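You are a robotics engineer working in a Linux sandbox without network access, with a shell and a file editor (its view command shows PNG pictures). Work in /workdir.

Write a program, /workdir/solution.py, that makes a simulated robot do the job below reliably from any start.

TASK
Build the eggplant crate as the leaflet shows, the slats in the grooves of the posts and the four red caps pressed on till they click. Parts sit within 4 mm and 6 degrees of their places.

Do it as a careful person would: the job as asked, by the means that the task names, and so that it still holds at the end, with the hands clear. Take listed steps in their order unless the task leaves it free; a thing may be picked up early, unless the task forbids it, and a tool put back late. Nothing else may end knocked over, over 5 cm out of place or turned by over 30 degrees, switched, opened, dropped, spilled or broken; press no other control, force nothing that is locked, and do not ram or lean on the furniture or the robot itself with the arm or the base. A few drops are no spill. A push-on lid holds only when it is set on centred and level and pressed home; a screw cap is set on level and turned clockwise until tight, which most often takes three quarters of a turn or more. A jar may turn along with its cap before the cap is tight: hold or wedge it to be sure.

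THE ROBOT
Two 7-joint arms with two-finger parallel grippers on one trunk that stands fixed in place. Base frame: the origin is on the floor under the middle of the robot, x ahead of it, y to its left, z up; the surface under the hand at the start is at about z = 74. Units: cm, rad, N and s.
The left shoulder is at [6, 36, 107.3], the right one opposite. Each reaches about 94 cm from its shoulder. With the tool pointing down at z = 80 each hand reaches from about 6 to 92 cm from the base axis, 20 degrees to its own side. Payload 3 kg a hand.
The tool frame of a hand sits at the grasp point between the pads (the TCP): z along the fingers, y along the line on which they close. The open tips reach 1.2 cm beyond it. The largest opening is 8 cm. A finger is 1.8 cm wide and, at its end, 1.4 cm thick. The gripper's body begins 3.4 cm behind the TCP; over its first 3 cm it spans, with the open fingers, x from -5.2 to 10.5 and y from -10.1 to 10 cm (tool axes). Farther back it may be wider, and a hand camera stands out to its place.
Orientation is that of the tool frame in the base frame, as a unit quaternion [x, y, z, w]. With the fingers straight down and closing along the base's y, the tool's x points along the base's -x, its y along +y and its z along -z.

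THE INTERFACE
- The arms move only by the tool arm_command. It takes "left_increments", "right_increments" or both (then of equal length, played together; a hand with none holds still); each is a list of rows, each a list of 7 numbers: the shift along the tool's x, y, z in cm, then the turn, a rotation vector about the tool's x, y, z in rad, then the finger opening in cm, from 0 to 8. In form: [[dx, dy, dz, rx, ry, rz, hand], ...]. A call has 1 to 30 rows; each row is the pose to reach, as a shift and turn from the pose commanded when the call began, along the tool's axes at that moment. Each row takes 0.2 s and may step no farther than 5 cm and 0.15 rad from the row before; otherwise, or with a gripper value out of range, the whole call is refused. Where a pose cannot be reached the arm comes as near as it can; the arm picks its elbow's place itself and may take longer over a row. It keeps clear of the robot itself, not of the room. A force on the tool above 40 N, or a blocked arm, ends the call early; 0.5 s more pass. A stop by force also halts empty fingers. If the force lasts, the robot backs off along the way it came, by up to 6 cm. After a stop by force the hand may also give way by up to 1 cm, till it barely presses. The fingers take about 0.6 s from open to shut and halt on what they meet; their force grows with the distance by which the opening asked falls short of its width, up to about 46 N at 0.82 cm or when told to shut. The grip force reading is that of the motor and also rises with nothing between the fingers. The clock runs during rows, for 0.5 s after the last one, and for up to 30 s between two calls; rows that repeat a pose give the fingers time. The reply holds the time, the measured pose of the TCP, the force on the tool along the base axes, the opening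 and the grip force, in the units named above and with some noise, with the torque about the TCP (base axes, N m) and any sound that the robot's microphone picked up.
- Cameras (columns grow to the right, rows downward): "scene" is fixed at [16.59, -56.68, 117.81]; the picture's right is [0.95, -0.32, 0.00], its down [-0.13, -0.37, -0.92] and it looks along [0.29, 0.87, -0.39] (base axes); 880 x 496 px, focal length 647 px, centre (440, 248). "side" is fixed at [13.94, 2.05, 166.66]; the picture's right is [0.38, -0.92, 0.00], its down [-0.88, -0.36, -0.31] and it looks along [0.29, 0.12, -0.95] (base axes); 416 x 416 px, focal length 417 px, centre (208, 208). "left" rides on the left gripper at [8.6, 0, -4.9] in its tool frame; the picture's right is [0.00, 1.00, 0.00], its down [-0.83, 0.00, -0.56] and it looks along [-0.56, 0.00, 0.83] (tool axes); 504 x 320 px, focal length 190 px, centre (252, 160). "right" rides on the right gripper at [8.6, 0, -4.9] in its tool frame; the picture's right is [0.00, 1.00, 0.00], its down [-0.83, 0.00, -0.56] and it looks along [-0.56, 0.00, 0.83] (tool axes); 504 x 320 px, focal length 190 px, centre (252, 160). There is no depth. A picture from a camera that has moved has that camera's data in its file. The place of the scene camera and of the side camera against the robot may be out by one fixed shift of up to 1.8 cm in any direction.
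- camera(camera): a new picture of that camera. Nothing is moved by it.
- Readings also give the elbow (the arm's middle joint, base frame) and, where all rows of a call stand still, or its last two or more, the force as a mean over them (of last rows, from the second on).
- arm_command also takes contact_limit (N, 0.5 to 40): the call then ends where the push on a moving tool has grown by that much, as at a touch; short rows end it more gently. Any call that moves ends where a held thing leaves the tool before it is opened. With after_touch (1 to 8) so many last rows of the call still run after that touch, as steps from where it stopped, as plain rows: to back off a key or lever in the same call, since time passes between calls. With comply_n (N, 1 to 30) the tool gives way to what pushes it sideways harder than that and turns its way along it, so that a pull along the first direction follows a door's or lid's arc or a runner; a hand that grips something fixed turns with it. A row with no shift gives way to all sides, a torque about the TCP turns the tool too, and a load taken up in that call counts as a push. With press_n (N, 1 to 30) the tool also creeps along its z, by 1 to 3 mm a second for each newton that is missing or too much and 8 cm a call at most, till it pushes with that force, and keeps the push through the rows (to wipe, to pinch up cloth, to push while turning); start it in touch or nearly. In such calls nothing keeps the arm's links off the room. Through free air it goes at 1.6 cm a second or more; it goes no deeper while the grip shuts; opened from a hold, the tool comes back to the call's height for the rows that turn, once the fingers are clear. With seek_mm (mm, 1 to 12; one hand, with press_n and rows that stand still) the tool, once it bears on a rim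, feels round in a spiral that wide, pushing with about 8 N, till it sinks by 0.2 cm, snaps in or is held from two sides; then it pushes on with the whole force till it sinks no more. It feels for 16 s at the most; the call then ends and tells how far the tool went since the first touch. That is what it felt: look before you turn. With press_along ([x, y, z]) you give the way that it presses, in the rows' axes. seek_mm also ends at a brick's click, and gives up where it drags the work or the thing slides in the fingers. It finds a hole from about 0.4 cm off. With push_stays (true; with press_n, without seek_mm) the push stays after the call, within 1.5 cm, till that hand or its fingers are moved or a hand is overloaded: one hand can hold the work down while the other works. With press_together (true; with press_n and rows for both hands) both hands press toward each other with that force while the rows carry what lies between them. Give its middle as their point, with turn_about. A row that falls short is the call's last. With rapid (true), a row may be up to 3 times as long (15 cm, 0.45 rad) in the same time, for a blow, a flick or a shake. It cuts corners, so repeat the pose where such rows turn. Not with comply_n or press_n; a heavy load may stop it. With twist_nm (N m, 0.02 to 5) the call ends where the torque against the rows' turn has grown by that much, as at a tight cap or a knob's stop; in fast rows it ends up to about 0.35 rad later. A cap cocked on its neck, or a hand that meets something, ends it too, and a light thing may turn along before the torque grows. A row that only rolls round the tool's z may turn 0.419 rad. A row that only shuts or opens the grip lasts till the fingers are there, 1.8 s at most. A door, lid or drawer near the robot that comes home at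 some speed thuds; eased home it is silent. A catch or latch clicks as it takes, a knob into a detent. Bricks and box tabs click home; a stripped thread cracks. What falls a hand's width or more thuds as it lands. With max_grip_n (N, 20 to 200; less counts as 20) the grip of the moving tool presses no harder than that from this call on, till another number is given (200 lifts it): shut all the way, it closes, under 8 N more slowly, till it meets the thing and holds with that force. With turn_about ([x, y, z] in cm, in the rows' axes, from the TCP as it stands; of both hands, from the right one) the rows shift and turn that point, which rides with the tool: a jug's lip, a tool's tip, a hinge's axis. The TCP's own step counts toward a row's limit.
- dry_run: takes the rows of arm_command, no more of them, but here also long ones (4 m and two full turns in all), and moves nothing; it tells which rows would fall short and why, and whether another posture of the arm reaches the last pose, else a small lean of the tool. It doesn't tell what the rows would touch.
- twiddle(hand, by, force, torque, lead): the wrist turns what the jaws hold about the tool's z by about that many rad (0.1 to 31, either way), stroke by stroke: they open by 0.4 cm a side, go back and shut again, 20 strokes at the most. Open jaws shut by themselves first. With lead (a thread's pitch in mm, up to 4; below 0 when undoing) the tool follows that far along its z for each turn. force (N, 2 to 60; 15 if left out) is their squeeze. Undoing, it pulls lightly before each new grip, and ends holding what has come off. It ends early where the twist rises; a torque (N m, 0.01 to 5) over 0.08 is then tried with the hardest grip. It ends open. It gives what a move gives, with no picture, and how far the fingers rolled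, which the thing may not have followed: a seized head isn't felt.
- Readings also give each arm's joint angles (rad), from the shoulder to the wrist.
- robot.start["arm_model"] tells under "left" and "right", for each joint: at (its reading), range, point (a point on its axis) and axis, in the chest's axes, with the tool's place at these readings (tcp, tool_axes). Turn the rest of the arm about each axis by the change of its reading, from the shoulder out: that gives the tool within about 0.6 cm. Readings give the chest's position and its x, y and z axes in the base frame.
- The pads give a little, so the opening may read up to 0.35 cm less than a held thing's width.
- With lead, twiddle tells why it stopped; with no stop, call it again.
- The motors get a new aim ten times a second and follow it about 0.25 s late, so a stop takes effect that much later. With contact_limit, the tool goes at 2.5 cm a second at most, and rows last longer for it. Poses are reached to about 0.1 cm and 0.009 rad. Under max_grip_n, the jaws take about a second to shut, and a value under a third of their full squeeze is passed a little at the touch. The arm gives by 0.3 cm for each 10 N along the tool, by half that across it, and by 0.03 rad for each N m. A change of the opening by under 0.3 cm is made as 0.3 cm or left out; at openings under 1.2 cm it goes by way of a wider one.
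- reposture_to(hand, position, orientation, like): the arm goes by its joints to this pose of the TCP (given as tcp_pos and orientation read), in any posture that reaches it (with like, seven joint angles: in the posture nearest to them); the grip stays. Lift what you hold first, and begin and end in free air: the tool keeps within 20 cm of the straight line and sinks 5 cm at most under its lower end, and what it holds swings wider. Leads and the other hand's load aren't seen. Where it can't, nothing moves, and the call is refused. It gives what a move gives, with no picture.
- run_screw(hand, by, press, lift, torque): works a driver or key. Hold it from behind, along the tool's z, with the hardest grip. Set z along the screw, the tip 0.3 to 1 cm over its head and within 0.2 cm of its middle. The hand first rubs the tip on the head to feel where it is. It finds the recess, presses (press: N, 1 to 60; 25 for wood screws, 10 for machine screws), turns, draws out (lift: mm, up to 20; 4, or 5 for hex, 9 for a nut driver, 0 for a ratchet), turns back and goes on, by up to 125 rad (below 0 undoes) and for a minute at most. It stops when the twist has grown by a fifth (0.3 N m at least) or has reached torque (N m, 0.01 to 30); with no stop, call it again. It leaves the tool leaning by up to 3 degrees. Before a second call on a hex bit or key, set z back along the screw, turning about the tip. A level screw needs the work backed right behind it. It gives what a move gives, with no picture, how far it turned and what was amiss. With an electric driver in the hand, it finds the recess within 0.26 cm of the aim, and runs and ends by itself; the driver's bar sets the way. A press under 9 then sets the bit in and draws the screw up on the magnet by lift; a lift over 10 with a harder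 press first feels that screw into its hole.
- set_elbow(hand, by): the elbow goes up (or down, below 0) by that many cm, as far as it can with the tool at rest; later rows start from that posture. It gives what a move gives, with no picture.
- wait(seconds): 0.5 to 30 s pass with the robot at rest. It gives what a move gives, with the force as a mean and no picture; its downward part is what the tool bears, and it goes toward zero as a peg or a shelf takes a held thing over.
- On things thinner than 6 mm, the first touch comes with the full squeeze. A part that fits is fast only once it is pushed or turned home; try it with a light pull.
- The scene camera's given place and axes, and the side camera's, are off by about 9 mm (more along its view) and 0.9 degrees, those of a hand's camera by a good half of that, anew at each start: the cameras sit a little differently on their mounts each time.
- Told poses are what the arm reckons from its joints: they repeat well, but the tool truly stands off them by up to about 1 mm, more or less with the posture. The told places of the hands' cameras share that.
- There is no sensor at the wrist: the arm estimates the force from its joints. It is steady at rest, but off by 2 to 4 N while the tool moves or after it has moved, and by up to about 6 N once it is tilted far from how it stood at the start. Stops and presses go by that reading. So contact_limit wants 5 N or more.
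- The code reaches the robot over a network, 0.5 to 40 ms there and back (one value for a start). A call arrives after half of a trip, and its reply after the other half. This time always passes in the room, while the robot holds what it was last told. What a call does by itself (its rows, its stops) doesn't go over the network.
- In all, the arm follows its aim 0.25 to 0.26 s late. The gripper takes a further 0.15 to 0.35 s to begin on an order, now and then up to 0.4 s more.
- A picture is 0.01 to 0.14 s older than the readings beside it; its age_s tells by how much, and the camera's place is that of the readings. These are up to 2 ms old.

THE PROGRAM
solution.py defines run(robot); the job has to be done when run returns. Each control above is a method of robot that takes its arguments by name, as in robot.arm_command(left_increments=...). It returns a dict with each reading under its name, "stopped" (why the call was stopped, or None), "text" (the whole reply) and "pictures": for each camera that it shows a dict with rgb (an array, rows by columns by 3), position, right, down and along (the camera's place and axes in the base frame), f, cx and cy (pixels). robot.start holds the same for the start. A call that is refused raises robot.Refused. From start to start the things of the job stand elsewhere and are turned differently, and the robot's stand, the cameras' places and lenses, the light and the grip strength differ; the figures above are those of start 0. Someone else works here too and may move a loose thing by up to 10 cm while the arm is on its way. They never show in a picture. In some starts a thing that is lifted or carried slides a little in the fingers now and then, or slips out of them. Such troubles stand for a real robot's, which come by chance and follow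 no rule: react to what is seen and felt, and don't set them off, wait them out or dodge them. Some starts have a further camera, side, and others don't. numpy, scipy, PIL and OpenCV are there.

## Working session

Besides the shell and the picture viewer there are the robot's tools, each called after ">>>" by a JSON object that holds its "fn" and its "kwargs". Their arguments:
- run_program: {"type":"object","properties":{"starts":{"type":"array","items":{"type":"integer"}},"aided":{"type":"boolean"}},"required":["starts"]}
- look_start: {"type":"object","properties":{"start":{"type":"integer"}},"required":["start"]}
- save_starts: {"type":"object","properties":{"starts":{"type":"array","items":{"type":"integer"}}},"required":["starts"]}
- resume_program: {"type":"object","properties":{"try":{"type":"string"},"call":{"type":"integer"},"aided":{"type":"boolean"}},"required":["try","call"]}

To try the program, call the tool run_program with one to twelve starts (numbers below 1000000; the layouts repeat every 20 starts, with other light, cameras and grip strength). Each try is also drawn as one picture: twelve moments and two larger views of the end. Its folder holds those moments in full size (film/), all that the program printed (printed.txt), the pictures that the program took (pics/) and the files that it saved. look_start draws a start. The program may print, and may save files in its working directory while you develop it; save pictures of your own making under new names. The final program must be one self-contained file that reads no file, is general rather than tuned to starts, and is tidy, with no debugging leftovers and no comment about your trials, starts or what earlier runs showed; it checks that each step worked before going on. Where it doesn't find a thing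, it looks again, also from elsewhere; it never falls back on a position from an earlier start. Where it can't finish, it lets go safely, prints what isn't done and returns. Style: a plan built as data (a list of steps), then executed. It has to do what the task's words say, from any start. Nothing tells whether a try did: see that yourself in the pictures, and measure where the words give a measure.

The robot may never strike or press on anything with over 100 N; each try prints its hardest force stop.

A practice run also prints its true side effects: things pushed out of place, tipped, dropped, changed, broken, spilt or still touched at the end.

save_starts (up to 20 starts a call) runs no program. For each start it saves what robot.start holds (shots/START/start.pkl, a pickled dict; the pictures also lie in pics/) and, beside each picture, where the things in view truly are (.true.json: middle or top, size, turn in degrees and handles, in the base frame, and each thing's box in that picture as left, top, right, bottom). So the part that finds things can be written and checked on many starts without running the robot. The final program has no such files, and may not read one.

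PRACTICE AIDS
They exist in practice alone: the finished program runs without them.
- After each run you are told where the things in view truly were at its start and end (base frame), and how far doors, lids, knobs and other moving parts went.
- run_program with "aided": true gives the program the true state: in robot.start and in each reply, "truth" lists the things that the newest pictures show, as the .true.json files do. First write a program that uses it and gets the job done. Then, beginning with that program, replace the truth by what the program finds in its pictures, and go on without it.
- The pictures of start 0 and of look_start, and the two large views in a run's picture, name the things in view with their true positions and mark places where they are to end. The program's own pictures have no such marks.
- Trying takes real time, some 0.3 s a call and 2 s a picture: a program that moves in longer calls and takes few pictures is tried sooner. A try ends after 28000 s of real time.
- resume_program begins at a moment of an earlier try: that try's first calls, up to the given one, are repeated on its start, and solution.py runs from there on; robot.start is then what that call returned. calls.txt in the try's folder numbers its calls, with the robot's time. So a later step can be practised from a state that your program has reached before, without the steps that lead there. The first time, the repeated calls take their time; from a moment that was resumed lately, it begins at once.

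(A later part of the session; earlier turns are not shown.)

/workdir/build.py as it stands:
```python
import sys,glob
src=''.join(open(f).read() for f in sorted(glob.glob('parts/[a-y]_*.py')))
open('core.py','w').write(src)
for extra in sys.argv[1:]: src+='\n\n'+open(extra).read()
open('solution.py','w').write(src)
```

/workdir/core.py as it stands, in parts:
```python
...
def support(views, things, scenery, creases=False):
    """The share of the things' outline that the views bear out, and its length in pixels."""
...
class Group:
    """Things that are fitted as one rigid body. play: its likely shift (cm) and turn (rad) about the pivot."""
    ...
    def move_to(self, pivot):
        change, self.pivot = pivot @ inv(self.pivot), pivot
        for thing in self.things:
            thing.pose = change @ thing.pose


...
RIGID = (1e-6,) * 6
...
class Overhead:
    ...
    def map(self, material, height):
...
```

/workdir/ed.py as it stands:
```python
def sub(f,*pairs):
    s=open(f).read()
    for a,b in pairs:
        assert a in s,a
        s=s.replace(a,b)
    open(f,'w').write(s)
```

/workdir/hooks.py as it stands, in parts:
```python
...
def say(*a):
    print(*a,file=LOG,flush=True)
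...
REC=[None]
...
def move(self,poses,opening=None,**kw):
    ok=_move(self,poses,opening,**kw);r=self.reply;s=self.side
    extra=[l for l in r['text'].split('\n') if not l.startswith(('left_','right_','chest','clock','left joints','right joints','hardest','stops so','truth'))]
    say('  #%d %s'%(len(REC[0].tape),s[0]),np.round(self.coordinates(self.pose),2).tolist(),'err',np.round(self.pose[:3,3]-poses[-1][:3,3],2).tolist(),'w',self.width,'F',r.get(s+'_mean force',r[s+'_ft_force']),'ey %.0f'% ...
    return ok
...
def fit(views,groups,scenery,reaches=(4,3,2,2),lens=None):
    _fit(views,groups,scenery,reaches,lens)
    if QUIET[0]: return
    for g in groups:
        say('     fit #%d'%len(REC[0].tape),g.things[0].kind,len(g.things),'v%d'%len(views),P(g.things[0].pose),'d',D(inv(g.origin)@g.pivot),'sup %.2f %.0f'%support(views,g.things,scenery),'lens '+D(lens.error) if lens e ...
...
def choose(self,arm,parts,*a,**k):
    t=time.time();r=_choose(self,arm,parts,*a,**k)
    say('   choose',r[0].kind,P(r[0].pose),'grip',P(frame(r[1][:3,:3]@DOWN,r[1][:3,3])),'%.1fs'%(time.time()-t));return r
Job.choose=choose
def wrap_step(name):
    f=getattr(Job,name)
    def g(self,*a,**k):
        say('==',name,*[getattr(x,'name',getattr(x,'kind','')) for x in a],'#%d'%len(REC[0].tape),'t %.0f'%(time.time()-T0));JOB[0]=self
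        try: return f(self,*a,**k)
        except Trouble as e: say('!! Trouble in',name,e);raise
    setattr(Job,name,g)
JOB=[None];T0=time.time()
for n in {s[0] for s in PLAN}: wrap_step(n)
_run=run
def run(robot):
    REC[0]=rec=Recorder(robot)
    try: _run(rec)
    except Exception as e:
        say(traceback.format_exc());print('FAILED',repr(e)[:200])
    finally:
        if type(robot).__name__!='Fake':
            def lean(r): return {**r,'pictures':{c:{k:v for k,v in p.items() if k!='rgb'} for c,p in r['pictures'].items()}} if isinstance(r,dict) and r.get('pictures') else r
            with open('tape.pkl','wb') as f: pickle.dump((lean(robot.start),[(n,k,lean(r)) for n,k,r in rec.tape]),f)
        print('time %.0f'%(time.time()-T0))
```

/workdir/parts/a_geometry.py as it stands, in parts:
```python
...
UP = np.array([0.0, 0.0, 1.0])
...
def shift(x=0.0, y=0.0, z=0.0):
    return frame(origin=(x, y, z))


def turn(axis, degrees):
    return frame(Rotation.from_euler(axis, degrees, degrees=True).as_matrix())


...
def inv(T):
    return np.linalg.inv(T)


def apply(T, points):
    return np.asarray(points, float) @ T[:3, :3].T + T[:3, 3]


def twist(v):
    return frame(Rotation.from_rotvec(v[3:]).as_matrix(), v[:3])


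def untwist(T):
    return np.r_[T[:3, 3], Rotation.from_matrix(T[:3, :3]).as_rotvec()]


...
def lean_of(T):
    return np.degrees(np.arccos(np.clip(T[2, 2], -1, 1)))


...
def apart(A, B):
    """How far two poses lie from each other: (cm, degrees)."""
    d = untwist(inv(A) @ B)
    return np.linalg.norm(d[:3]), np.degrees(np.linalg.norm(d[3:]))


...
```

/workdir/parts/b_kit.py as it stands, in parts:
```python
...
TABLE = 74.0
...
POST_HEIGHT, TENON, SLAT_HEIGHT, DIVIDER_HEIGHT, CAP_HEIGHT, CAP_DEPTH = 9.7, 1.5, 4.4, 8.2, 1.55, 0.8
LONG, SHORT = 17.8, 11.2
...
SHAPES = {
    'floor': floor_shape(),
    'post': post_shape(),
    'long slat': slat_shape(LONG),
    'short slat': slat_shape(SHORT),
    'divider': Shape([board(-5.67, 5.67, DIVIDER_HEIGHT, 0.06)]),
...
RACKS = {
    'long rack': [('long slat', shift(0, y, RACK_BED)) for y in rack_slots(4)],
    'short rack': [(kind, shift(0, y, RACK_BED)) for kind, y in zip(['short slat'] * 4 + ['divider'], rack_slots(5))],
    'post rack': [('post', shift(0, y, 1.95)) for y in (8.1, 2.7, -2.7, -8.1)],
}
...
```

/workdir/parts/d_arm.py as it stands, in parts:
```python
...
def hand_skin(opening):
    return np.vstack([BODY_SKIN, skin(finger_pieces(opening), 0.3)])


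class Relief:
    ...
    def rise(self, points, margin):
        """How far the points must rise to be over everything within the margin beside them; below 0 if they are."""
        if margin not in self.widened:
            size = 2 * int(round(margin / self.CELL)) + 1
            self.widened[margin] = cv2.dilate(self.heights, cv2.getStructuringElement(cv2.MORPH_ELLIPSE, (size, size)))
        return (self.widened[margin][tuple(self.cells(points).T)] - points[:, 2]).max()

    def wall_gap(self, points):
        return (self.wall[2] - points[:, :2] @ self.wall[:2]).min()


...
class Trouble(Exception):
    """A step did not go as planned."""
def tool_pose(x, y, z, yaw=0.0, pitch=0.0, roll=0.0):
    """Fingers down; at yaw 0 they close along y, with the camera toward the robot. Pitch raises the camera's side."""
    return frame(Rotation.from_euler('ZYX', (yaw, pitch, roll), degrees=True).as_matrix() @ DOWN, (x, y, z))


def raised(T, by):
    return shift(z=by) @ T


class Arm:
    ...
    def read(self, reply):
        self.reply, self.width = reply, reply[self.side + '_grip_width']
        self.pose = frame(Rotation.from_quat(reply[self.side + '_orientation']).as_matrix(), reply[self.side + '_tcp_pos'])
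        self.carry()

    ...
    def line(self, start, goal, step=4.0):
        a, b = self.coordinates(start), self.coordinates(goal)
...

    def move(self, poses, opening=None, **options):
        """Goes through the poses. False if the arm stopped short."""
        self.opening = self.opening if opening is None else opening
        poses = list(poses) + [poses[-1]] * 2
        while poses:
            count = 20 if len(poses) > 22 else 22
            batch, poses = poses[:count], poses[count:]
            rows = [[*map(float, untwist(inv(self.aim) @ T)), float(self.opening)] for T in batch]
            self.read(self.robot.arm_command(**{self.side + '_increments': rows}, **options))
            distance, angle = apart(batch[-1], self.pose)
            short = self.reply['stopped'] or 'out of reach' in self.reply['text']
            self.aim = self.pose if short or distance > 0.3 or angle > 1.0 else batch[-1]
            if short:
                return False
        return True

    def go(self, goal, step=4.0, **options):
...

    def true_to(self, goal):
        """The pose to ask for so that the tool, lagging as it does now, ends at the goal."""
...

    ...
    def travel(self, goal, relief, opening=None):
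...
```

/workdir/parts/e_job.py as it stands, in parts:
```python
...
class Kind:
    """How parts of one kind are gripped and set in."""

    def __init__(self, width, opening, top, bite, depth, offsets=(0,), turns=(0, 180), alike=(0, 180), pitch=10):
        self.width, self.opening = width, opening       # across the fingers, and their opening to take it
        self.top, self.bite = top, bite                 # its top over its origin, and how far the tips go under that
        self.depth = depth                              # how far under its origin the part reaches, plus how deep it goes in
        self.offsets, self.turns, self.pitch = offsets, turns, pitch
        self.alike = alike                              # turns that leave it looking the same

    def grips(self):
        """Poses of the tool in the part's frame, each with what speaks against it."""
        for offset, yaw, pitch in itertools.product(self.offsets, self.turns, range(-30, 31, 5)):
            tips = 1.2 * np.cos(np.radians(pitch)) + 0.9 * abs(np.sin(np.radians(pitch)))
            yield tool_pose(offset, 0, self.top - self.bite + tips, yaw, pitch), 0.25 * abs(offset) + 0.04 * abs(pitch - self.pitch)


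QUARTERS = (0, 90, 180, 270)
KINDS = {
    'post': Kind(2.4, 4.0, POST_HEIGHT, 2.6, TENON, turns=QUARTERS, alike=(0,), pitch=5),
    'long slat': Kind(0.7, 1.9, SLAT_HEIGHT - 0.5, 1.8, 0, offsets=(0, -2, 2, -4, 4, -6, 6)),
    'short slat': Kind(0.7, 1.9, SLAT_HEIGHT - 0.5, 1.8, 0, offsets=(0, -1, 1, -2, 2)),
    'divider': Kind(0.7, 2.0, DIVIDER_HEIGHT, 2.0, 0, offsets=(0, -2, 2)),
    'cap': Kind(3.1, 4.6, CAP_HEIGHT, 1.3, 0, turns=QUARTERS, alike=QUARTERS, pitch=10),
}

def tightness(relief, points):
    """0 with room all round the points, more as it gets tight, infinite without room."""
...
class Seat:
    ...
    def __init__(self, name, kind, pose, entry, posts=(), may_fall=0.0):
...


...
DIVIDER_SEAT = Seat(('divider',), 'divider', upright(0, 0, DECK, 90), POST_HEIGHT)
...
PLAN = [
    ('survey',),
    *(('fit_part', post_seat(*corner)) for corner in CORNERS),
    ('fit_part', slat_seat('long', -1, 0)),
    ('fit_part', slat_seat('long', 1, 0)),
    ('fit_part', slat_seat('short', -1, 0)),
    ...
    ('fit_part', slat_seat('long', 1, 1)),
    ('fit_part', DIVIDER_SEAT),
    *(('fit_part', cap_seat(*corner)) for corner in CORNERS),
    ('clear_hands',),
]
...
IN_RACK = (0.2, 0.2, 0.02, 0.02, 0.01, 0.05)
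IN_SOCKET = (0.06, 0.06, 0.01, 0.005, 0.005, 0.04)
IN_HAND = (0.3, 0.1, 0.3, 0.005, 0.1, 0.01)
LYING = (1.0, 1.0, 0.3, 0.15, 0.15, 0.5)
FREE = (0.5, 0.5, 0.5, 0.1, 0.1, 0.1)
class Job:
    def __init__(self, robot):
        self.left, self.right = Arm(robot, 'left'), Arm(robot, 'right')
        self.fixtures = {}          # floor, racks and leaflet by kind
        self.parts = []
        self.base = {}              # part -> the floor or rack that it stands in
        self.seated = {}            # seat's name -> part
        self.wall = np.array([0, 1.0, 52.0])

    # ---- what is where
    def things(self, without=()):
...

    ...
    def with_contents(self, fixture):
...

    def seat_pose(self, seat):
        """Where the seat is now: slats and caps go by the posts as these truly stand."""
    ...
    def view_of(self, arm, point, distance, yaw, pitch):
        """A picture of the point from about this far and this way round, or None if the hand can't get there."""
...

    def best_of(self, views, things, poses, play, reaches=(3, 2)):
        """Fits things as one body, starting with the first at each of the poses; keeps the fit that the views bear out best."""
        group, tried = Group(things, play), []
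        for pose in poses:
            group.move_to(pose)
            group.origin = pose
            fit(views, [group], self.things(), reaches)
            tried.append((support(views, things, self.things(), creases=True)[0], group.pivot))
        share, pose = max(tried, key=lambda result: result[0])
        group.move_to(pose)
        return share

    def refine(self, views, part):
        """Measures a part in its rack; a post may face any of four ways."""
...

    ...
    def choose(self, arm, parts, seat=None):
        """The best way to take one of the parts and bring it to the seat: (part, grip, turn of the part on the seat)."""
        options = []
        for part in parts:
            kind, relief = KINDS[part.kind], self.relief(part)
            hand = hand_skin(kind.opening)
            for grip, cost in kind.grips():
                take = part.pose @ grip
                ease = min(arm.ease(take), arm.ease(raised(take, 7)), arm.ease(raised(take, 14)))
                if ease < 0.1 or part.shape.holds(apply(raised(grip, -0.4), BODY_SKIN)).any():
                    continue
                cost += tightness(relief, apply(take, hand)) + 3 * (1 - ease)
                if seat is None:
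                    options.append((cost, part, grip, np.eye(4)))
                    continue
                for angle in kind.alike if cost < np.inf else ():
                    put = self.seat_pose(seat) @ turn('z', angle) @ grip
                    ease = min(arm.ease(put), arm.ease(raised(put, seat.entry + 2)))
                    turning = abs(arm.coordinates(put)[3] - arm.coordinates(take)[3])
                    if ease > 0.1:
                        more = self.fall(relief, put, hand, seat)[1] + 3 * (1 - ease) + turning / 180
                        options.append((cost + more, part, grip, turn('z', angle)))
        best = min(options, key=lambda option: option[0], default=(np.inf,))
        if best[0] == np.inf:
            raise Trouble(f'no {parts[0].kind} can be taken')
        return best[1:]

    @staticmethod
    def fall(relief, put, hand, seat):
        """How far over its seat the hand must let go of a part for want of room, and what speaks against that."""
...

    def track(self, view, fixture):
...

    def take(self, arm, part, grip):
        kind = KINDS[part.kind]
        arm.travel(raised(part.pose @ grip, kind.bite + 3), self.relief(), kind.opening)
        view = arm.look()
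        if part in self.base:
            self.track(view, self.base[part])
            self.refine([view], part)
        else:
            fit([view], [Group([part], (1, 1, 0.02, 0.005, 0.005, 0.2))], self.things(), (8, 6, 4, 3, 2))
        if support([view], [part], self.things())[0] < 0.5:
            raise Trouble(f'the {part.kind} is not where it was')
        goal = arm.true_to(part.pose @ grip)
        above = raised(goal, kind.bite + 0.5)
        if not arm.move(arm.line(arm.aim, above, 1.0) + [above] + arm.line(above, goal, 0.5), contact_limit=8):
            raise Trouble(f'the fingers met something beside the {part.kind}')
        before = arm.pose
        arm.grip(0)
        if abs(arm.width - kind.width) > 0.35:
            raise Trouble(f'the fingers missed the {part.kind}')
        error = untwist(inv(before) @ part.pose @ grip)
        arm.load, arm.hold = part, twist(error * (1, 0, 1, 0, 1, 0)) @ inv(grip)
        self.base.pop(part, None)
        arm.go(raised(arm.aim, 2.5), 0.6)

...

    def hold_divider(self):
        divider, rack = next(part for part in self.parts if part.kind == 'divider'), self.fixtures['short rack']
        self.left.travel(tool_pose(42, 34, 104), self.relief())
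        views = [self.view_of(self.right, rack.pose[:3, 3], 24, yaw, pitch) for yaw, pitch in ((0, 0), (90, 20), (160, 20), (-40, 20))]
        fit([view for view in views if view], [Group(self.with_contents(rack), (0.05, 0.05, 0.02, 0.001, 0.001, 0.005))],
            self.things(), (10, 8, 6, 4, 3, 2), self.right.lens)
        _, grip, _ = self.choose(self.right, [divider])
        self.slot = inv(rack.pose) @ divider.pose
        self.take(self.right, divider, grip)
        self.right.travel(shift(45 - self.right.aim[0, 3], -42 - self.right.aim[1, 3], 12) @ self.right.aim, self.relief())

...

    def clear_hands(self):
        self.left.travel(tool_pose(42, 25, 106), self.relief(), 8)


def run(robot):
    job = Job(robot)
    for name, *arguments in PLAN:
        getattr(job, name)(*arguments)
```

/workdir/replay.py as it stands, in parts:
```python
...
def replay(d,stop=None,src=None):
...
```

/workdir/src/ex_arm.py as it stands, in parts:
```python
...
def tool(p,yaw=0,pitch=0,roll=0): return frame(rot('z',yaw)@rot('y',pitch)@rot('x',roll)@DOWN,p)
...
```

View /workdir/v/a.png

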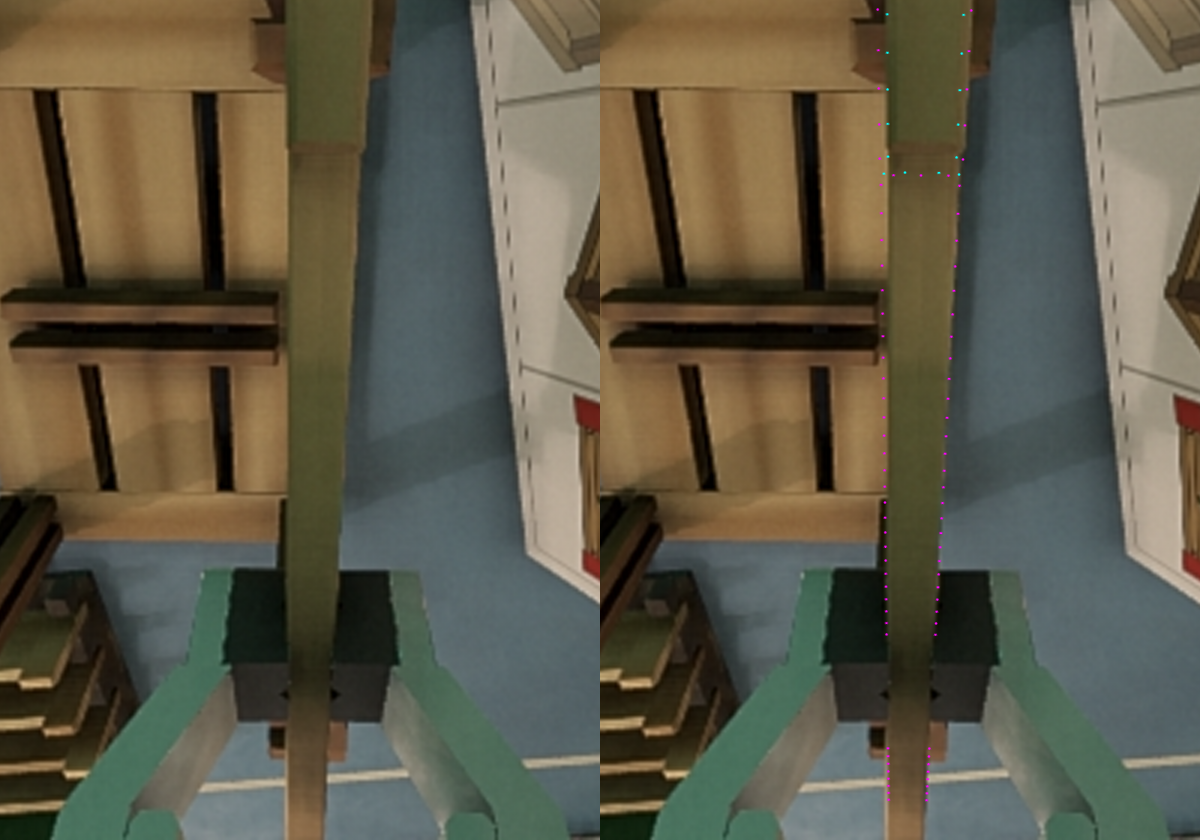

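```bash
cd /workdir && python - <<'E'
from ed import sub
sub('parts/d_arm.py',
("""            self.aim = self.pose if short or distance > 0.3 or angle > 1.0 else batch[-1]
""","""            self.aim = self.pose if short or distance > 0.3 or angle > 1.0 else batch[-1]
            if self.load and ('left the tool' in self.reply['text'] or self.width < 0.3):
                lost, self.load = self.load, None
                raise Trouble(f'the {lost.kind} slipped out of the fingers')
"""))
sub('parts/e_job.py',
("""    def __init__(self, width, opening, top, bite, depth, offsets=(0,), turns=(0, 180), alike=(0, 180), pitch=10):""",
"""    def __init__(self, width, opening, top, bite, offsets=(0,), across=(0,), turns=(0, 180), alike=(0, 180), pitch=10):"""),
("""        self.depth = depth                              # how far under its origin the part reaches, plus how deep it goes in
        self.offsets, self.turns, self.pitch = offsets, turns, pitch
""","""        self.offsets, self.across, self.turns, self.pitch = offsets, across, turns, pitch
"""),
("""    def grips(self):""","""    def grips(self, pitches=range(-30, 31, 5)):"""),
("""        for offset, yaw, pitch in itertools.product(self.offsets, self.turns, range(-30, 31, 5)):""",
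"""        for x, y, yaw, pitch in itertools.product(self.offsets, self.across, self.turns, pitches):"""),
("""tool_pose(offset, 0, self.top - self.bite + tips, yaw, pitch), 0.25 * abs(offset) + 0.04 * abs(pitch - self.pitch)""",
"""tool_pose(x, y, self.top - self.bite + tips, yaw, pitch), 0.25 * np.hypot(x, y) + 0.04 * abs(pitch - self.pitch)"""),
("2.6, TENON, turns","2.6, turns"),("1.8, 0, offsets","1.8, offsets"),("2.0, 0, offsets","2.0, offsets"),("1.3, 0, turns","1.3, turns"),
("""alike=QUARTERS, pitch=10),
""","""alike=QUARTERS),
    'long rack': Kind(1.0, 3.0, 2.07, 1.0, offsets=(0.8 - LONG / 2, LONG / 2 - 0.8), across=(0, -3.4, 3.4), turns=(90, 270)),
    'short rack': Kind(1.0, 3.0, 2.07, 1.0, offsets=(0.8 - SHORT / 2, SHORT / 2 - 0.8), across=(-1.7, 1.7, -5.1, 5.1), turns=(90, 270)),
"""),
("""    ('fit_part', DIVIDER_SEAT),
""","""    ('fit_part', DIVIDER_SEAT),
    ('restore_racks',),
"""),
("""        self.wall = np.array([0, 1.0, 52.0])
""","""        self.homes = {}             # rack -> where it stood before the hand slid it
        self.wall = np.array([0, 1.0, 52.0])
"""),
("""        best = min(options, key=lambda option: option[0], default=(np.inf,))
        if best[0] == np.inf:
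            raise Trouble(f'no {parts[0].kind} can be taken')
        return best[1:]
""","""        best = min(options, key=lambda option: option[0], default=(np.inf,))
        return best[1:] if best[0] < np.inf else None
"""))
s=open('parts/e_job.py').read()
a=s.index("    def take(self, arm, part, grip):");b=s.index("    def hold_divider(self):")
s=s[:a]+'''    def grasp(self, arm, thing, grip):
        """Looks at the thing from just over it and shuts the fingers on it."""
        kind = KINDS[thing.kind]
        arm.travel(raised(thing.pose @ grip, kind.bite + 3), self.relief(), kind.opening)
        view = arm.look()
        if thing.kind in RACKS:
            self.track(view, thing)
        elif thing in self.base:
            self.track(view, self.base[thing])
            self.refine([view], thing)
        else:
            fit([view], [Group([thing], (1, 1, 0.02, 0.005, 0.005, 0.2))], self.things(), (8, 6, 4, 3, 2))
        if support([view], [thing], self.things())[0] < 0.5:
            raise Trouble(f'the {thing.kind} is not where it was')
        goal = arm.true_to(thing.pose @ grip)
        above = raised(goal, kind.bite + 0.5)
        if not arm.move(arm.line(arm.aim, above, 1.0) + [above] + arm.line(above, goal, 0.5), contact_limit=8):
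            raise Trouble(f'the fingers met something beside the {thing.kind}')
        error = untwist(inv(arm.pose) @ thing.pose @ grip)
        arm.grip(0)
        if abs(arm.width - kind.width) > 0.35:
            raise Trouble(f'the fingers missed the {thing.kind}')
        return twist(error * (1, 0, 1, 0, 1, 0)) @ inv(grip)

    def take(self, arm, part, grip):
        arm.hold = self.grasp(arm, part, grip)
        arm.load = part
        self.base.pop(part, None)
        arm.go(raised(arm.aim, 2.5), 0.6)

    def let_go(self, arm, kind):
        arm.load = None
        arm.grip(kind.opening)
        arm.go(raised(arm.aim, kind.bite + 4), 1.5)

    def measure_load(self, arm, view):
        """Measures how the load sits in the fingers, searching widely only if it has slid."""
        part = arm.load
        fit([view], [Group([part], HELD, view.tool)], self.things(), (3, 2))
        if support([view], [part], self.things(), creases=True)[0] < 0.7:
            slides = [view.tool @ shift(x, 0, z) @ turn('y', angle) @ arm.hold
                      for x, z, angle in itertools.product((0, -0.4, 0.4), (0, 0.5, 1.0), (0, -6, 6))]
            self.best_of([view], [part], slides, IN_HAND, (4, 3, 2), inv(arm.hold))
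        arm.hold = inv(view.tool) @ part.pose

    def set_in(self, arm, seat, twirl):
        """Lowers the load into its seat. False if it stuck on the way."""
        kind = KINDS[arm.load.kind]

        def put():
            return self.seat_pose(seat) @ twirl @ inv(arm.hold)

        arm.travel(raised(put(), seat.entry + 1.2), self.relief())
        view = arm.look()
        self.track(view, self.fixtures['floor'])
        fit([view], [Group([self.seated[name]], IN_SOCKET) for name in seat.posts], self.things(), (2, 2))
        self.measure_load(arm, view)
        height, _ = self.fall(self.relief(), put(), hand_skin(kind.opening), seat)
        arm.go(arm.true_to(raised(put(), seat.entry + 0.3)), 0.5)
        goal = arm.true_to(raised(put(), height))
        mouth = raised(goal, seat.entry - height - 0.6)
        arm.move(arm.line(arm.aim, raised(mouth, 0.85)) + arm.line(raised(mouth, 0.85), mouth, 0.15) + arm.line(mouth, goal, 0.5), contact_limit=7)
        if arm.pose[2, 3] - goal[2, 3] < max(0.3, seat.entry - height - 1.5) or seat.kind == 'cap':
            return True
        arm.go(raised(goal, seat.entry + 1.2 - height), 0.5)
        return False

    # ---- making room

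    def slide(self, rack, goal):
        """Slides a rack over the table, holding it by a tooth of its comb."""
        arm, kind, options = self.left, KINDS[rack.kind], []
        here, there = self.relief(), self.relief(*self.with_contents(rack))
        for grip, cost in kind.grips(range(-20, 21, 10)):
            for pose, relief in ((rack.pose @ grip, here), (goal @ grip, there)):
                ease = min(arm.ease(pose), arm.ease(raised(pose, 10)))
                cost += tightness(relief, apply(pose, hand_skin(kind.opening))) + 3 * (1 - ease) if ease > 0.1 else np.inf
            options.append((cost, grip))
        cost, grip = min(options, key=lambda option: option[0])
        if cost == np.inf:
            return False
        self.homes.setdefault(rack, rack.pose)
        hold = self.grasp(arm, rack, grip)
        arm.go(goal @ inv(hold), 0.4, contact_limit=15)
        Group(self.with_contents(rack), RIGID).move_to(arm.pose @ hold)
        self.let_go(arm, kind)
        self.track(arm.look(), rack)
        return True

    def make_room(self, rack):
        """Slides the rack a little, to where the hand has room to take what is in it."""
        arm, (_, *parts) = self.left, self.with_contents(rack)
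        relief, foot, options = self.relief(rack, *parts), rack.shape.points + 0.2 * UP, []
        for x, y, yaw in itertools.product(range(-6, 7, 2), range(-7, 8), (0, -10, 10, -20, 20)):
            goal = shift(x, y) @ rack.pose @ turn('z', yaw)
            way = [apply(shift(k * x, k * y) @ rack.pose @ turn('z', k * yaw), foot) for k in (0.5, 1)]
            if all(relief.rise(points, 0.5) < 0 < relief.wall_gap(points) - 0.5 for points in way):
                options.append((np.hypot(x, y) + 0.12 * abs(yaw), goal))
        options.sort(key=lambda option: option[0])

        def within_reach(part, goal):
            kind, pose = KINDS[part.kind], goal @ inv(rack.pose) @ part.pose
            return any(cost < 1.1 and tightness(relief, apply(pose @ grip, hand_skin(kind.opening))) == 0 and arm.ease(pose @ grip) > 0.1
                       for grip, cost in kind.grips((10,)))

        for enough in (all, any):
            for _, goal in options[1:]:
                if enough(within_reach(part, goal) for part in parts) and self.slide(rack, goal):
                    return
        raise Trouble(f'there is no room to take what is in the {rack.kind}')

    # ---- the steps

    def fit_part(self, seat):
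        arm, floor, kind = self.left, self.fixtures['floor'], KINDS[seat.kind]
        parts = [part for part in self.parts if part.kind == seat.kind and part not in self.seated.values()]
        choice = self.choose(arm, parts, seat)
        if not choice and seat.kind.endswith('slat'):
            self.make_room(self.base[parts[0]])
            choice = self.choose(arm, parts, seat)
        if not choice:
            raise Trouble(f'no {seat.kind} can be taken')
        part, grip, twirl = choice
        self.take(arm, part, grip)
        if not any(self.set_in(arm, seat, twirl) for _ in range(3)):
            raise Trouble(f'the {seat.kind} does not go in')
        if part.kind == 'cap':
            arm.move([arm.aim] * 10, press_n=25)
        self.let_go(arm, kind)
        part.pose = self.seat_pose(seat) @ twirl
        view = arm.look()
        self.track(view, floor)
        fit([view], [Group([part], FREE if part.kind == 'cap' else IN_SOCKET)], self.things(), (4, 3, 2))
        self.base[part], self.seated[seat.name] = floor, part

    def restore_racks(self):
        for rack, home in self.homes.items():
            distance, angle = apart(rack.pose, home)
            if distance > 2.5 or angle > 15:
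                self.slide(rack, home)

'''+s[b:]
open('parts/e_job.py','w').write(s)
sub('parts/e_job.py',
("""IN_HAND = (0.3, 0.1, 0.3, 0.005, 0.1, 0.01)
""","""HELD = (0.15, 0.1, 0.05, 0.005, 0.005, 0.01)
IN_HAND = (0.2, 0.1, 0.2, 0.005, 0.04, 0.01)
"""),
("reaches=(3, 2)):\n        \"\"\"Fits things","reaches=(3, 2), pivot=np.eye(4)):\n        \"\"\"Fits things"),
("""        group, tried = Group(things, play), []
        for pose in poses:
            group.move_to(pose)
            group.origin = pose
""","""        group, tried = Group(things, play, things[0].pose @ pivot), []
        for pose in poses:
            group.move_to(pose @ pivot)
            group.origin = group.pivot
"""))
sub('hooks.py',
("""    say('   choose',r[0].kind""","""    if not r: say('   choose: none');return r
    say('   choose',r[0].kind"""),
("""        try: return f(self,*a,**k)
""","""        STEP[0]+=1
        if type(REC[0].robot).__name__!='Fake': dump_state(self,'state_%02d.pkl'%(STEP[0]-1))
        try: return f(self,*a,**k)
"""),
("JOB=[None];","""STEP=[0]
class PK(pickle.Pickler):
    def persistent_id(s,o):
        if isinstance(o,type) and o.__name__ in ('Thing','Arm','Lens','Job','Seat','Group'): return ('c',o.__name__)
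        if isinstance(o,Shape): return ('s',[k for k in SHAPES if SHAPES[k] is o][0])
        if isinstance(o,Recorder): return ('r',0)
        if isinstance(o,View): return ('n',0)
class UP_(pickle.Unpickler):
    def persistent_load(s,p): return globals()[p[1]] if p[0]=='c' else SHAPES[p[1]] if p[0]=='s' else REC[0] if p[0]=='r' else None
def dump_state(job,name):
    with open(name,'wb') as f: PK(f).dump(job)
def load_state(name):
    with open(name,'rb') as f: return UP_(f).load()
NAMES={'floor':'crate floor','post':'corner post','cap':'corner cap'}
_look=Arm.look
def look(self):
    v=_look(self);r=REC[0].tape[-1][2];j=JOB[0];tr=r.get('truth') if isinstance(r,dict) else None
    if tr and j and j.parts:
        out=[]
        for t in (tr['things'] if isinstance(tr,dict) else tr):
            c=[x for x in j.things() if NAMES.get(x.kind,x.kind)==t['name']]
            if not c: continue
            x=min(c,key=lambda x:np.linalg.norm(x.middle-t['centre']));d=np.array(t['centre'])-x.middle
            if x is self.load: out.append('LOAD d%s tilt %s/%.1f'%(np.round(d@v.tool[:3,:3],2).tolist(),t['tilt'],lean_of(x.pose)))
            elif np.linalg.norm(d)>0.45 and x not in (j.left.load,j.right.load): out.append('OFF %s %s d%s tilt %s'%(t['name'],t['centre'],d.round(1).tolist(),t['tilt']))
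        if out: say('     truth #%d'%len(REC[0].tape),'; '.join(out))
    return v
Arm.look=look
JOB=[None];"""))
E
python build.py hooks.py && python - <<'E'
import pickle
s,t=pickle.load(open('/workdir/runs/010_start9/tape.pkl','rb'))
print(type(t[93][2]['truth']), str(t[93][2]['truth'])[:300]); print(t[92][2]['text'])
E
```

```text
<class 'list'> [{'name': 'crate floor', 'centre': [69.5, 24.9, 75.6], 'size': [21.8, 15.2, 3.2], 'yaw': -98.0, 'tilt': 0, 'foot_top_z': [74.0, 77.2]}, {'name': 'corner post', 'centre': [74.4, 14.6, 80.0], 'size': [2.4, 2.4, 11.2], 'yaw': 82.0, 'tilt': 0, 'foot_top_z': [74.4, 85.5]}, {'name': 'corner post', 'centre
clock: 206.5
left_tcp_pos: [75.55, 24.1, 90.12]
left_orientation: [0.749, 0.657, 0.065, -0.056]
left_ft_force: [0.0, -0.3, 0.4]
left_mean force: [0.1, -0.29, 0.43]
left_wrist_torque: [-0.16, 0.12, -0.04]
left_grip_width: 0.63
left_gripper_force: 42.6
left_joint angles: [-0.047, 0.703, 0.319, 1.517, -0.45, 1.007, -1.246]
left_elbow: [32.52, 34.69, 126.4]
right_tcp_pos: [39.99, -39.97, 108.03]
right_orientation: [0.001, 1.0, -0.001, 0.0]
right_ft_force: [-0.7, 0.9, 0.6]
right_mean force: [-0.71, 1.0, 0.51]
right_wrist_torque: [-0.15, -0.04, -0.2]
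right_grip_width: 8.01
right_gripper_force: 0.0
right_joint angles: [0.176, -0.686, -0.264, 2.662, -0.183, 1.155, 0.045]
right_elbow: [-7.29, -40.5, 136.8]
left joints allow a turn about the tool's z of: [2.618, -4.014]
chest position: [0.02, -0.0, 107.31]
chest axes: [[1.0, 0.0, 0.0], [0.0, 1.0, 0.0], [0.0, 0.0, 1.0]]
```

```bash
cd /workdir && python - <<'E'
from ed import sub
sub('parts/e_job.py',
("""    def clear_hands(self):""","""    def take_stock(self):
        arm = self.left
        arm.go(raised(arm.aim, max(100 - arm.aim[2, 3], 0)), 1.5)
        views = []
        for x, pitch in ((44, 20), (60, 15)):
            arm.travel(tool_pose(x, 18, 110, 0, pitch), self.relief(), None if arm.load else 8)
            views.append(arm.look())
        for part in self.parts:
            if part not in self.base and part is not arm.load and part is not self.right.load and part.kind != 'cap':
                rack = next(self.fixtures[name] for name, held in RACKS.items() if part.kind in dict(held))
                views += [self.view_of(arm, part.middle * (1, 1, 0) + TABLE * UP, 22, yaw, pitch) for yaw, pitch in ((0, 10), (-90, 10), (60, 20))]
                views = [view for view in views if view]
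                places = [rack.pose @ place for _, place in RACKS[rack.kind]]
                places = [place for place in places if all(apart(place, other.pose)[0] > 1.5 for other in self.with_contents(rack)[1:])]
                turns = QUARTERS if part.kind == 'post' else (0,)
                if self.best_of(views, [part], [place @ turn('z', angle) for place in places for angle in turns], IN_RACK, (4, 3, 2)) < 0.5:
                    raise Trouble(f'the {part.kind} is lost')
                self.base[part] = rack

    def clear_hands(self):"""),
("""        getattr(job, name)(*arguments)
""","""        for attempt in range(3):
            try:
                getattr(job, name)(*arguments)
                break
            except Trouble:
                if attempt == 2 or job.left.load:
                    raise
                job.take_stock()
"""))
sub('hooks.py',
("""        STEP[0]+=1
        if type(REC[0].robot).__name__!='Fake': dump_state(self,'state_%02d.pkl'%(STEP[0]-1))
""","""        k=[i for i,s in enumerate(PLAN) if s==(name,*a)]
        if k and k[0] not in STEP and type(REC[0].robot).__name__!='Fake': STEP.append(k[0]);dump_state(self,'state_%02d_call%d.pkl'%(k[0],len(REC[0].tape)+CALL0))
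"""),
("STEP=[0]","STEP=[];CALL0=0;RESUME=None"),
("for n in {s[0] for s in PLAN}: wrap_step(n)","for n in {s[0] for s in PLAN}|{'take_stock','make_room','slide'}: wrap_step(n)"),
("k=[i for i,s in enumerate(PLAN) if s==(name,*a)]","k=[i for i,s in enumerate(PLAN) if s[0]==name and s==(name,*a)]"),
("""    try: _run(rec)
""","""    if RESUME:
        import base64
        job=UP_(io.BytesIO(zlib.decompress(base64.b64decode(RESUME[1])))).load();del PLAN[:RESUME[0]]
        Job.__init__=lambda self,robot: self.__dict__.update({**NEW,**job.__dict__})
    try: _run(rec)
"""),
("JOB=[None];","NEW={};JOB=[None];"))
sub('build.py',("for extra in sys.argv[1:]: src+='\\n\\n'+open(extra).read()","""for extra in sys.argv[1:]:
    if extra.endswith('.pkl'):
        import zlib,base64,re
        k,c=map(int,re.findall(r'state_(\\d+)_call(\\d+)',extra)[0])
        src+='\\nRESUME=(%d,%r);CALL0=%d\\n'%(k,base64.b64encode(zlib.compress(open(extra,'rb').read())),c)
    else: src+='\\n\\n'+open(extra).read()"""))
E
python build.py hooks.py && python -c "import solution"
```

```text
(no output)
```

>>> {"fn": "run_program", "kwargs": {"starts": [9,8,7], "aided": true}}

```text
start 9: the program ran to its end; ended at 0 s after 0 calls; force stops 0; side effects: none; picture: runs/011_start9/film.png
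truly, at the start (base frame, cm): crate floor middle [69.6, 24.8, 75.6], turned -97.0 degrees; corner post middle [52.1, 33.5, 80.1], turned -90.0 degrees; corner post middle [52.2, 28.1, 80.1], turned 0.0 degrees; corner post middle [52.2, 22.7, 80.1], turned -90.0 degrees; corner post middle [52.3, 17.3, 80.1], turned -180.0 degrees; long slat middle [60.0, 55.5, 77.0], turned 7.0 degrees; short slat middle [56.7, 9.7, 77.0], turned 0.0 degrees; long slat middle [60.4, 52.1, 77.0], turned 7.0 degrees; short slat middle [56.7, 6.3, 77.0], turned 0.0 degrees; long slat middle [60.8, 48.7, 77.0], turned 7.0 degrees; short slat middle [56.7, 2.9, 77.0], turned 0.0 degrees; long slat middle [61.2, 45.4, 77.0], turned 7.0 degrees; short slat middle [56.7, -0.5, 77.0], turned 0.0 degrees; divider middle [56.7, -3.9, 78.9], turned 0.0 degrees; corner cap middle [44.6, 46.4, 74.8], turned 55.0 degrees; corner cap middle [45.1, 32.4, 75.2], turned 38.0 degrees
truly, at the end (base frame, cm): crate floor middle [69.6, 24.8, 75.6], turned -97.0 degrees; corner post middle [52.1, 33.5, 80.1], turned -90.0 degrees; corner post middle [52.2, 28.1, 80.1], turned 0.0 degrees; corner post middle [52.2, 22.7, 80.1], turned -90.0 degrees; corner post middle [52.3, 17.3, 80.1], turned -180.0 degrees; long slat middle [60.0, 55.5, 77.0], turned 7.0 degrees; short slat middle [56.7, 9.7, 77.0], turned 0.0 degrees; long slat middle [60.4, 52.1, 77.0], turned 7.0 degrees; short slat middle [56.7, 6.3, 77.0], turned 0.0 degrees; long slat middle [60.8, 48.7, 77.0], turned 7.0 degrees; short slat middle [56.7, 2.9, 77.0], turned 0.0 degrees; long slat middle [61.2, 45.4, 77.0], turned 7.0 degrees; short slat middle [56.7, -0.5, 77.0], turned 0.0 degrees; divider middle [56.7, -3.9, 78.9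], turned 0.0 degrees; corner cap middle [44.6, 46.4, 74.8], turned 55.0 degrees; corner cap middle [45.1, 32.4, 75.2], turned 38.0 degrees
FAILED TypeError('<run_path>.Job.survey() argument after ** must be a mapping, not list')
time 0

start 8: the program ran to its end; ended at 0 s after 0 calls; force stops 0; side effects: none; picture: runs/011_start8/film.png
truly, at the start (base frame, cm): crate floor middle [72.6, 14.5, 75.6], turned -88.0 degrees; corner post middle [56.0, 23.9, 80.1], turned -94.0 degrees; corner post middle [55.6, 18.6, 80.1], turned -4.0 degrees; corner post middle [55.3, 13.2, 80.1], turned -94.0 degrees; corner post middle [55.0, 7.8, 80.1], turned 176.0 degrees; long slat middle [65.8, 41.4, 77.0], turned 1.0 degrees; short slat middle [74.8, -0.6, 77.0], turned -7.0 degrees; long slat middle [65.9, 38.0, 77.0], turned 1.0 degrees; short slat middle [74.4, -4.0, 77.0], turned -7.0 degrees; long slat middle [65.9, 34.6, 77.0], turned 1.0 degrees; short slat middle [74.0, -7.4, 77.0], turned -7.0 degrees; long slat middle [66.0, 31.2, 77.0], turned 1.0 degrees; short slat middle [73.6, -10.8, 77.0], turned -7.0 degrees; divider middle [73.2, -14.1, 78.9], turned -7.0 degrees; corner cap middle [76.6, 48.4, 74.8], turned -167.0 degrees; corner cap middle [50.5, 6.9, 75.2], turned 98.0 degrees
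truly, at the end (base frame, cm): crate floor middle [72.6, 14.5, 75.6], turned -88.0 degrees; corner post middle [56.0, 23.9, 80.1], turned -94.0 degrees; corner post middle [55.6, 18.6, 80.1], turned -4.0 degrees; corner post middle [55.3, 13.2, 80.1], turned -94.0 degrees; corner post middle [55.0, 7.8, 80.1], turned 176.0 degrees; long slat middle [65.8, 41.4, 77.0], turned 1.0 degrees; short slat middle [74.8, -0.6, 77.0], turned -7.0 degrees; long slat middle [65.9, 38.0, 77.0], turned 1.0 degrees; short slat middle [74.4, -4.0, 77.0], turned -7.0 degrees; long slat middle [65.9, 34.6, 77.0], turned 1.0 degrees; short slat middle [74.0, -7.4, 77.0], turned -7.0 degrees; long slat middle [66.0, 31.2, 77.0], turned 1.0 degrees; short slat middle [73.6, -10.8, 77.0], turned -7.0 degrees; divider middle [73.2, -14.1, 78.9], turned -7.0 degrees; corner cap middle [76.6, 48.4, 74.8], turned -167.0 degrees; corner cap middle [50.5, 6.9, 75.2], turned 98.0 degrees
FAILED TypeError('<run_path>.Job.survey() argument after ** must be a mapping, not list')
time 0

start 7: the program ran to its end; ended at 0 s after 0 calls; force stops 0; side effects: none; picture: runs/011_start7/film.png
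truly, at the start (base frame, cm): crate floor middle [52.2, 19.3, 75.6], turned 178.0 degrees; corner post middle [36.5, 23.8, 80.1], turned -90.0 degrees; corner post middle [36.5, 18.4, 80.1], turned 0.0 degrees; corner post middle [36.5, 13.0, 80.1], turned -90.0 degrees; corner post middle [36.5, 7.6, 80.1], turned -180.0 degrees; long slat middle [43.8, 42.2, 77.0], turned -1.0 degrees; short slat middle [51.4, -2.0, 77.0], turned -2.0 degrees; long slat middle [43.7, 38.8, 77.0], turned -1.0 degrees; short slat middle [51.3, -5.4, 77.0], turned -2.0 degrees; long slat middle [43.7, 35.4, 77.0], turned -1.0 degrees; short slat middle [51.2, -8.8, 77.0], turned -2.0 degrees; long slat middle [43.6, 32.0, 77.0], turned -1.0 degrees; short slat middle [51.1, -12.2, 77.0], turned -2.0 degrees; divider middle [51.0, -15.6, 78.9], turned -2.0 degrees; corner cap middle [32.4, 48.1, 74.8], turned -174.0 degrees; corner cap middle [30.6, 34.7, 74.8], turned -12.0 degrees
truly, at the end (base frame, cm): crate floor middle [52.2, 19.3, 75.6], turned 178.0 degrees; corner post middle [36.5, 23.8, 80.1], turned -90.0 degrees; corner post middle [36.5, 18.4, 80.1], turned 0.0 degrees; corner post middle [36.5, 13.0, 80.1], turned -90.0 degrees; corner post middle [36.5, 7.6, 80.1], turned -180.0 degrees; long slat middle [43.8, 42.2, 77.0], turned -1.0 degrees; short slat middle [51.4, -2.0, 77.0], turned -2.0 degrees; long slat middle [43.7, 38.8, 77.0], turned -1.0 degrees; short slat middle [51.3, -5.4, 77.0], turned -2.0 degrees; long slat middle [43.7, 35.4, 77.0], turned -1.0 degrees; short slat middle [51.2, -8.8, 77.0], turned -2.0 degrees; long slat middle [43.6, 32.0, 77.0], turned -1.0 degrees; short slat middle [51.1, -12.2, 77.0], turned -2.0 degrees; divider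 middle [51.0, -15.6, 78.9], turned -2.0 degrees; corner cap middle [32.4, 48.1, 74.8], turned -174.0 degrees; corner cap middle [30.6, 34.7, 74.8], turned -12.0 degrees
FAILED TypeError('<run_path>.Job.survey() argument after ** must be a mapping, not list')
time 0
```

```bash
cd /workdir; for d in runs/01[123]*; do echo $d; grep -E "^==|!!|truth|stopped|sound|click" $d/log.txt | sed 's/, /,/g' | cut -c1-170 | tail -50; done | awk 'length>0' | head -150
```

```text
runs/011_start7
== survey #0 t 0
runs/011_start8
== survey #0 t 0
runs/011_start9
== survey #0 t 0
```

```bash
cd /workdir && python - <<'E'
from ed import sub
sub('hooks.py',("""        k=[i for i,s in enumerate(PLAN) if s[0]==name and s==(name,*a)]
        if k and k[0] not in STEP and type(REC[0].robot).__name__!='Fake': STEP.append(k[0]);dump_state(self,'state_%02d_call%d.pkl'%(k[0],len(REC[0].tape)+CALL0))
""","""        n=[i for i,s in enumerate(PLAN0) if s[0]==name and s==(name,*a)]
        if n and n[0] not in STEP: STEP.append(n[0]);dump_state(self,('/tmp/' if type(REC[0].robot).__name__=='Fake' else '')+'state_%02d_call%d.pkl'%(n[0],len(REC[0].tape)+CALL0))
"""),("NEW={};","PLAN0=list(PLAN);NEW={};"))
E
python build.py hooks.py && cat > smoke.py <<'E'
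from replay import *
m,j=replay(sys.argv[1],int(sys.argv[2]),'solution.py')
E
python smoke.py runs/010_start9 80; tail -22 log.txt | cut -c1-200
```

```text
FAILED End('end of tape')
time 34
  File "sol", line 1007, in take
  File "sol", line 679, in go
  File "sol", line 1201, in move
  File "sol", line 673, in move
sol.Trouble: the long slat slipped out of the fingers

During handling of the above exception, another exception occurred:

Traceback (most recent call last):
  File "sol", line 1270, in run
  File "sol", line 1179, in run
  File "sol", line 1230, in g
  File "sol", line 1151, in take_stock
  File "sol", line 719, in travel
  File "sol", line 1201, in move
  File "sol", line 667, in move
  File "sol", line 1196, in call
  File "/workdir/replay.py", line 13, in call
    if s.k>=s.stop: raise End('end of tape')
                    ^^^^^^^^^^^^^^^^^^^^^^^^
replay.End: end of tape
```

>>> {"fn": "run_program", "kwargs": {"starts": [9,8,7], "aided": true}}

```text
start 9: the program ran to its end; ended at 120 s after 52 calls; force stops 0; side effects: none; picture: runs/012_start9/film.png
truly, at the start (base frame, cm): crate floor middle [69.6, 24.8, 75.6], turned -97.0 degrees; corner post middle [52.1, 33.5, 80.1], turned -90.0 degrees; corner post middle [52.2, 28.1, 80.1], turned 0.0 degrees; corner post middle [52.2, 22.7, 80.1], turned -90.0 degrees; corner post middle [52.3, 17.3, 80.1], turned -180.0 degrees; long slat middle [60.0, 55.5, 77.0], turned 7.0 degrees; short slat middle [56.7, 9.7, 77.0], turned 0.0 degrees; long slat middle [60.4, 52.1, 77.0], turned 7.0 degrees; short slat middle [56.7, 6.3, 77.0], turned 0.0 degrees; long slat middle [60.8, 48.7, 77.0], turned 7.0 degrees; short slat middle [56.7, 2.9, 77.0], turned 0.0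 degrees; long slat middle [61.2, 45.4, 77.0], turned 7.0 degrees; short slat middle [56.7, -0.5, 77.0], turned 0.0 degrees; divider middle [56.7, -3.9, 78.9], turned 0.0 degrees; corner cap middle [44.6, 46.4, 74.8], turned 55.0 degrees; corner cap middle [45.1, 32.4, 75.2], turned 38.0 degrees
truly, at the end (base frame, cm): crate floor middle [69.6, 24.8, 75.6], turned -98.0 degrees; corner post middle [52.1, 33.5, 80.1], turned -90.0 degrees; corner post middle [52.2, 28.1, 80.1], turned 0.0 degrees; corner post middle [64.7, 35.1, 80.0], turned -98.0 degrees; corner post middle [74.9, 31.9, 81.4], turned 173.0 degrees; long slat middle [60.0, 55.5, 77.0], turned 7.0 degrees; short slat middle [56.7, 9.7, 77.0], turned 0.0 degrees; long slat middle [60.4, 52.1, 77.0], turned 7.0 degrees; short slat middle [56.7, 6.3, 77.0], turned 0.0 degrees; long slat middle [60.8, 48.7, 77.0], turned 7.0 degrees; short slat middle [56.7, 2.9, 77.0], turned 0.0 degrees; long slat middle [61.2, 45.4, 77.0], turned 7.0 degrees; short slat middle [56.7, -0.5, 77.0], turned 0.0 degrees; divider middle [56.7, -3.9, 78.9], turned 0.0 degrees; corner cap middle [44.6, 46.4, 74.8], turned 55.0 degrees; corner cap middle [45.1, 32.4, 75.2], turned 38.0 degrees
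FAILED Trouble('the post is lost')
time 135

start 8: the program ran to its end; ended at 97 s after 40 calls; force stops 0; side effects: none; picture: runs/012_start8/film.png
truly, at the start (base frame, cm): crate floor middle [72.6, 14.5, 75.6], turned -88.0 degrees; corner post middle [56.0, 23.9, 80.1], turned -94.0 degrees; corner post middle [55.6, 18.6, 80.1], turned -4.0 degrees; corner post middle [55.3, 13.2, 80.1], turned -94.0 degrees; corner post middle [55.0, 7.8, 80.1], turned 176.0 degrees; long slat middle [65.8, 41.4, 77.0], turned 1.0 degrees; short slat middle [74.8, -0.6, 77.0], turned -7.0 degrees; long slat middle [65.9, 38.0, 77.0], turned 1.0 degrees; short slat middle [74.4, -4.0, 77.0], turned -7.0 degrees; long slat middle [65.9, 34.6, 77.0], turned 1.0 degrees; short slat middle [74.0, -7.4, 77.0], turned -7.0 degrees; long slat middle [66.0, 31.2, 77.0], turned 1.0 degrees; short slat middle [73.6, -10.8, 77.0], turned -7.0 degrees; divider middle [73.2, -14.1, 78.9], turned -7.0 degrees; corner cap middle [76.6, 48.4, 74.8], turned -167.0 degrees; corner cap middle [50.5, 6.9, 75.2], turned 98.0 degrees
truly, at the end (base frame, cm): crate floor middle [72.6, 14.5, 75.6], turned -88.0 degrees; corner post middle [56.0, 23.9, 80.1], turned -94.0 degrees; corner post middle [55.6, 18.6, 80.1], turned -4.0 degrees; corner post middle [55.3, 13.2, 80.1], turned -94.0 degrees; corner post middle [55.0, 7.8, 80.1], turned 176.0 degrees; long slat middle [65.8, 41.4, 77.0], turned 1.0 degrees; short slat middle [74.8, -0.6, 77.0], turned -7.0 degrees; long slat middle [65.9, 38.0, 77.0], turned 1.0 degrees; short slat middle [74.4, -4.0, 77.0], turned -7.0 degrees; long slat middle [65.9, 34.6, 77.0], turned 1.0 degrees; short slat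 middle [74.0, -7.4, 77.0], turned -7.0 degrees; long slat middle [66.0, 31.2, 77.0], turned 1.0 degrees; short slat middle [73.6, -10.8, 77.0], turned -7.0 degrees; divider middle [73.2, -14.1, 78.9], turned -7.0 degrees; corner cap middle [76.6, 48.4, 74.8], turned -167.0 degrees; corner cap middle [50.5, 6.9, 75.2], turned 98.0 degrees
FAILED Trouble('the post rack is not where it was')
time 103

start 7: the program ran to its end; ended at 509 s after 237 calls; force stops 0; side effects: cr cap2 is still touched; picture: runs/012_start7/film.png
truly, at the start (base frame, cm): crate floor middle [52.2, 19.3, 75.6], turned 178.0 degrees; corner post middle [36.5, 23.8, 80.1], turned -90.0 degrees; corner post middle [36.5, 18.4, 80.1], turned 0.0 degrees; corner post middle [36.5, 13.0, 80.1], turned -90.0 degrees; corner post middle [36.5, 7.6, 80.1], turned -180.0 degrees; long slat middle [43.8, 42.2, 77.0], turned -1.0 degrees; short slat middle [51.4, -2.0, 77.0], turned -2.0 degrees; long slat middle [43.7, 38.8, 77.0], turned -1.0 degrees; short slat middle [51.3, -5.4, 77.0], turned -2.0 degrees; long slat middle [43.7, 35.4, 77.0], turned -1.0 degrees; short slat middle [51.2, -8.8, 77.0], turned -2.0 degrees; long slat middle [43.6, 32.0, 77.0], turned -1.0 degrees; short slat middle [51.1, -12.2, 77.0], turned -2.0 degrees; divider middle [51.0, -15.6, 78.9], turned -2.0 degrees; corner cap middle [32.4, 48.1, 74.8], turned -174.0 degrees; corner cap middle [30.6, 34.7, 74.8], turned -12.0 degrees
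truly, at the end (base frame, cm): crate floor middle [52.2, 19.2, 75.6], turned 179.0 degrees; corner post middle [42.8, 26.0, 80.0], turned -91.0 degrees; corner post middle [61.8, 25.3, 80.0], turned 179.0 degrees; corner post middle [42.5, 13.2, 82.0], turned -1.0 degrees; corner post middle [61.6, 12.5, 80.0], turned 88.0 degrees; long slat middle [52.1, 12.9, 78.0], turned -2.0 degrees; short slat middle [42.7, 19.6, 79.0], turned -92.0 degrees; long slat middle [52.4, 25.5, 78.0], turned -2.0 degrees; short slat middle [42.7, 19.8, 83.4], turned -92.0 degrees; long slat middle [52.3, 25.7, 82.4], turned -3.0 degrees; short slat middle [60.5, 17.4, 81.8], turned -92.0 degrees; long slat middle [52.1, 12.8, 82.4], turned -2.0 degrees; short slat middle [62.4, 18.6, 81.2], turned -94.0 degrees; divider middle [52.2, 19.2, 82.7], turned -91.0 degrees; corner cap middle [32.4, 48.1, 74.8], turned -174.0 degrees; corner cap middle [30.6, 34.7, 74.8], turned -12.0 degrees
FAILED Trouble('the floor is not where it was')
time 617
```

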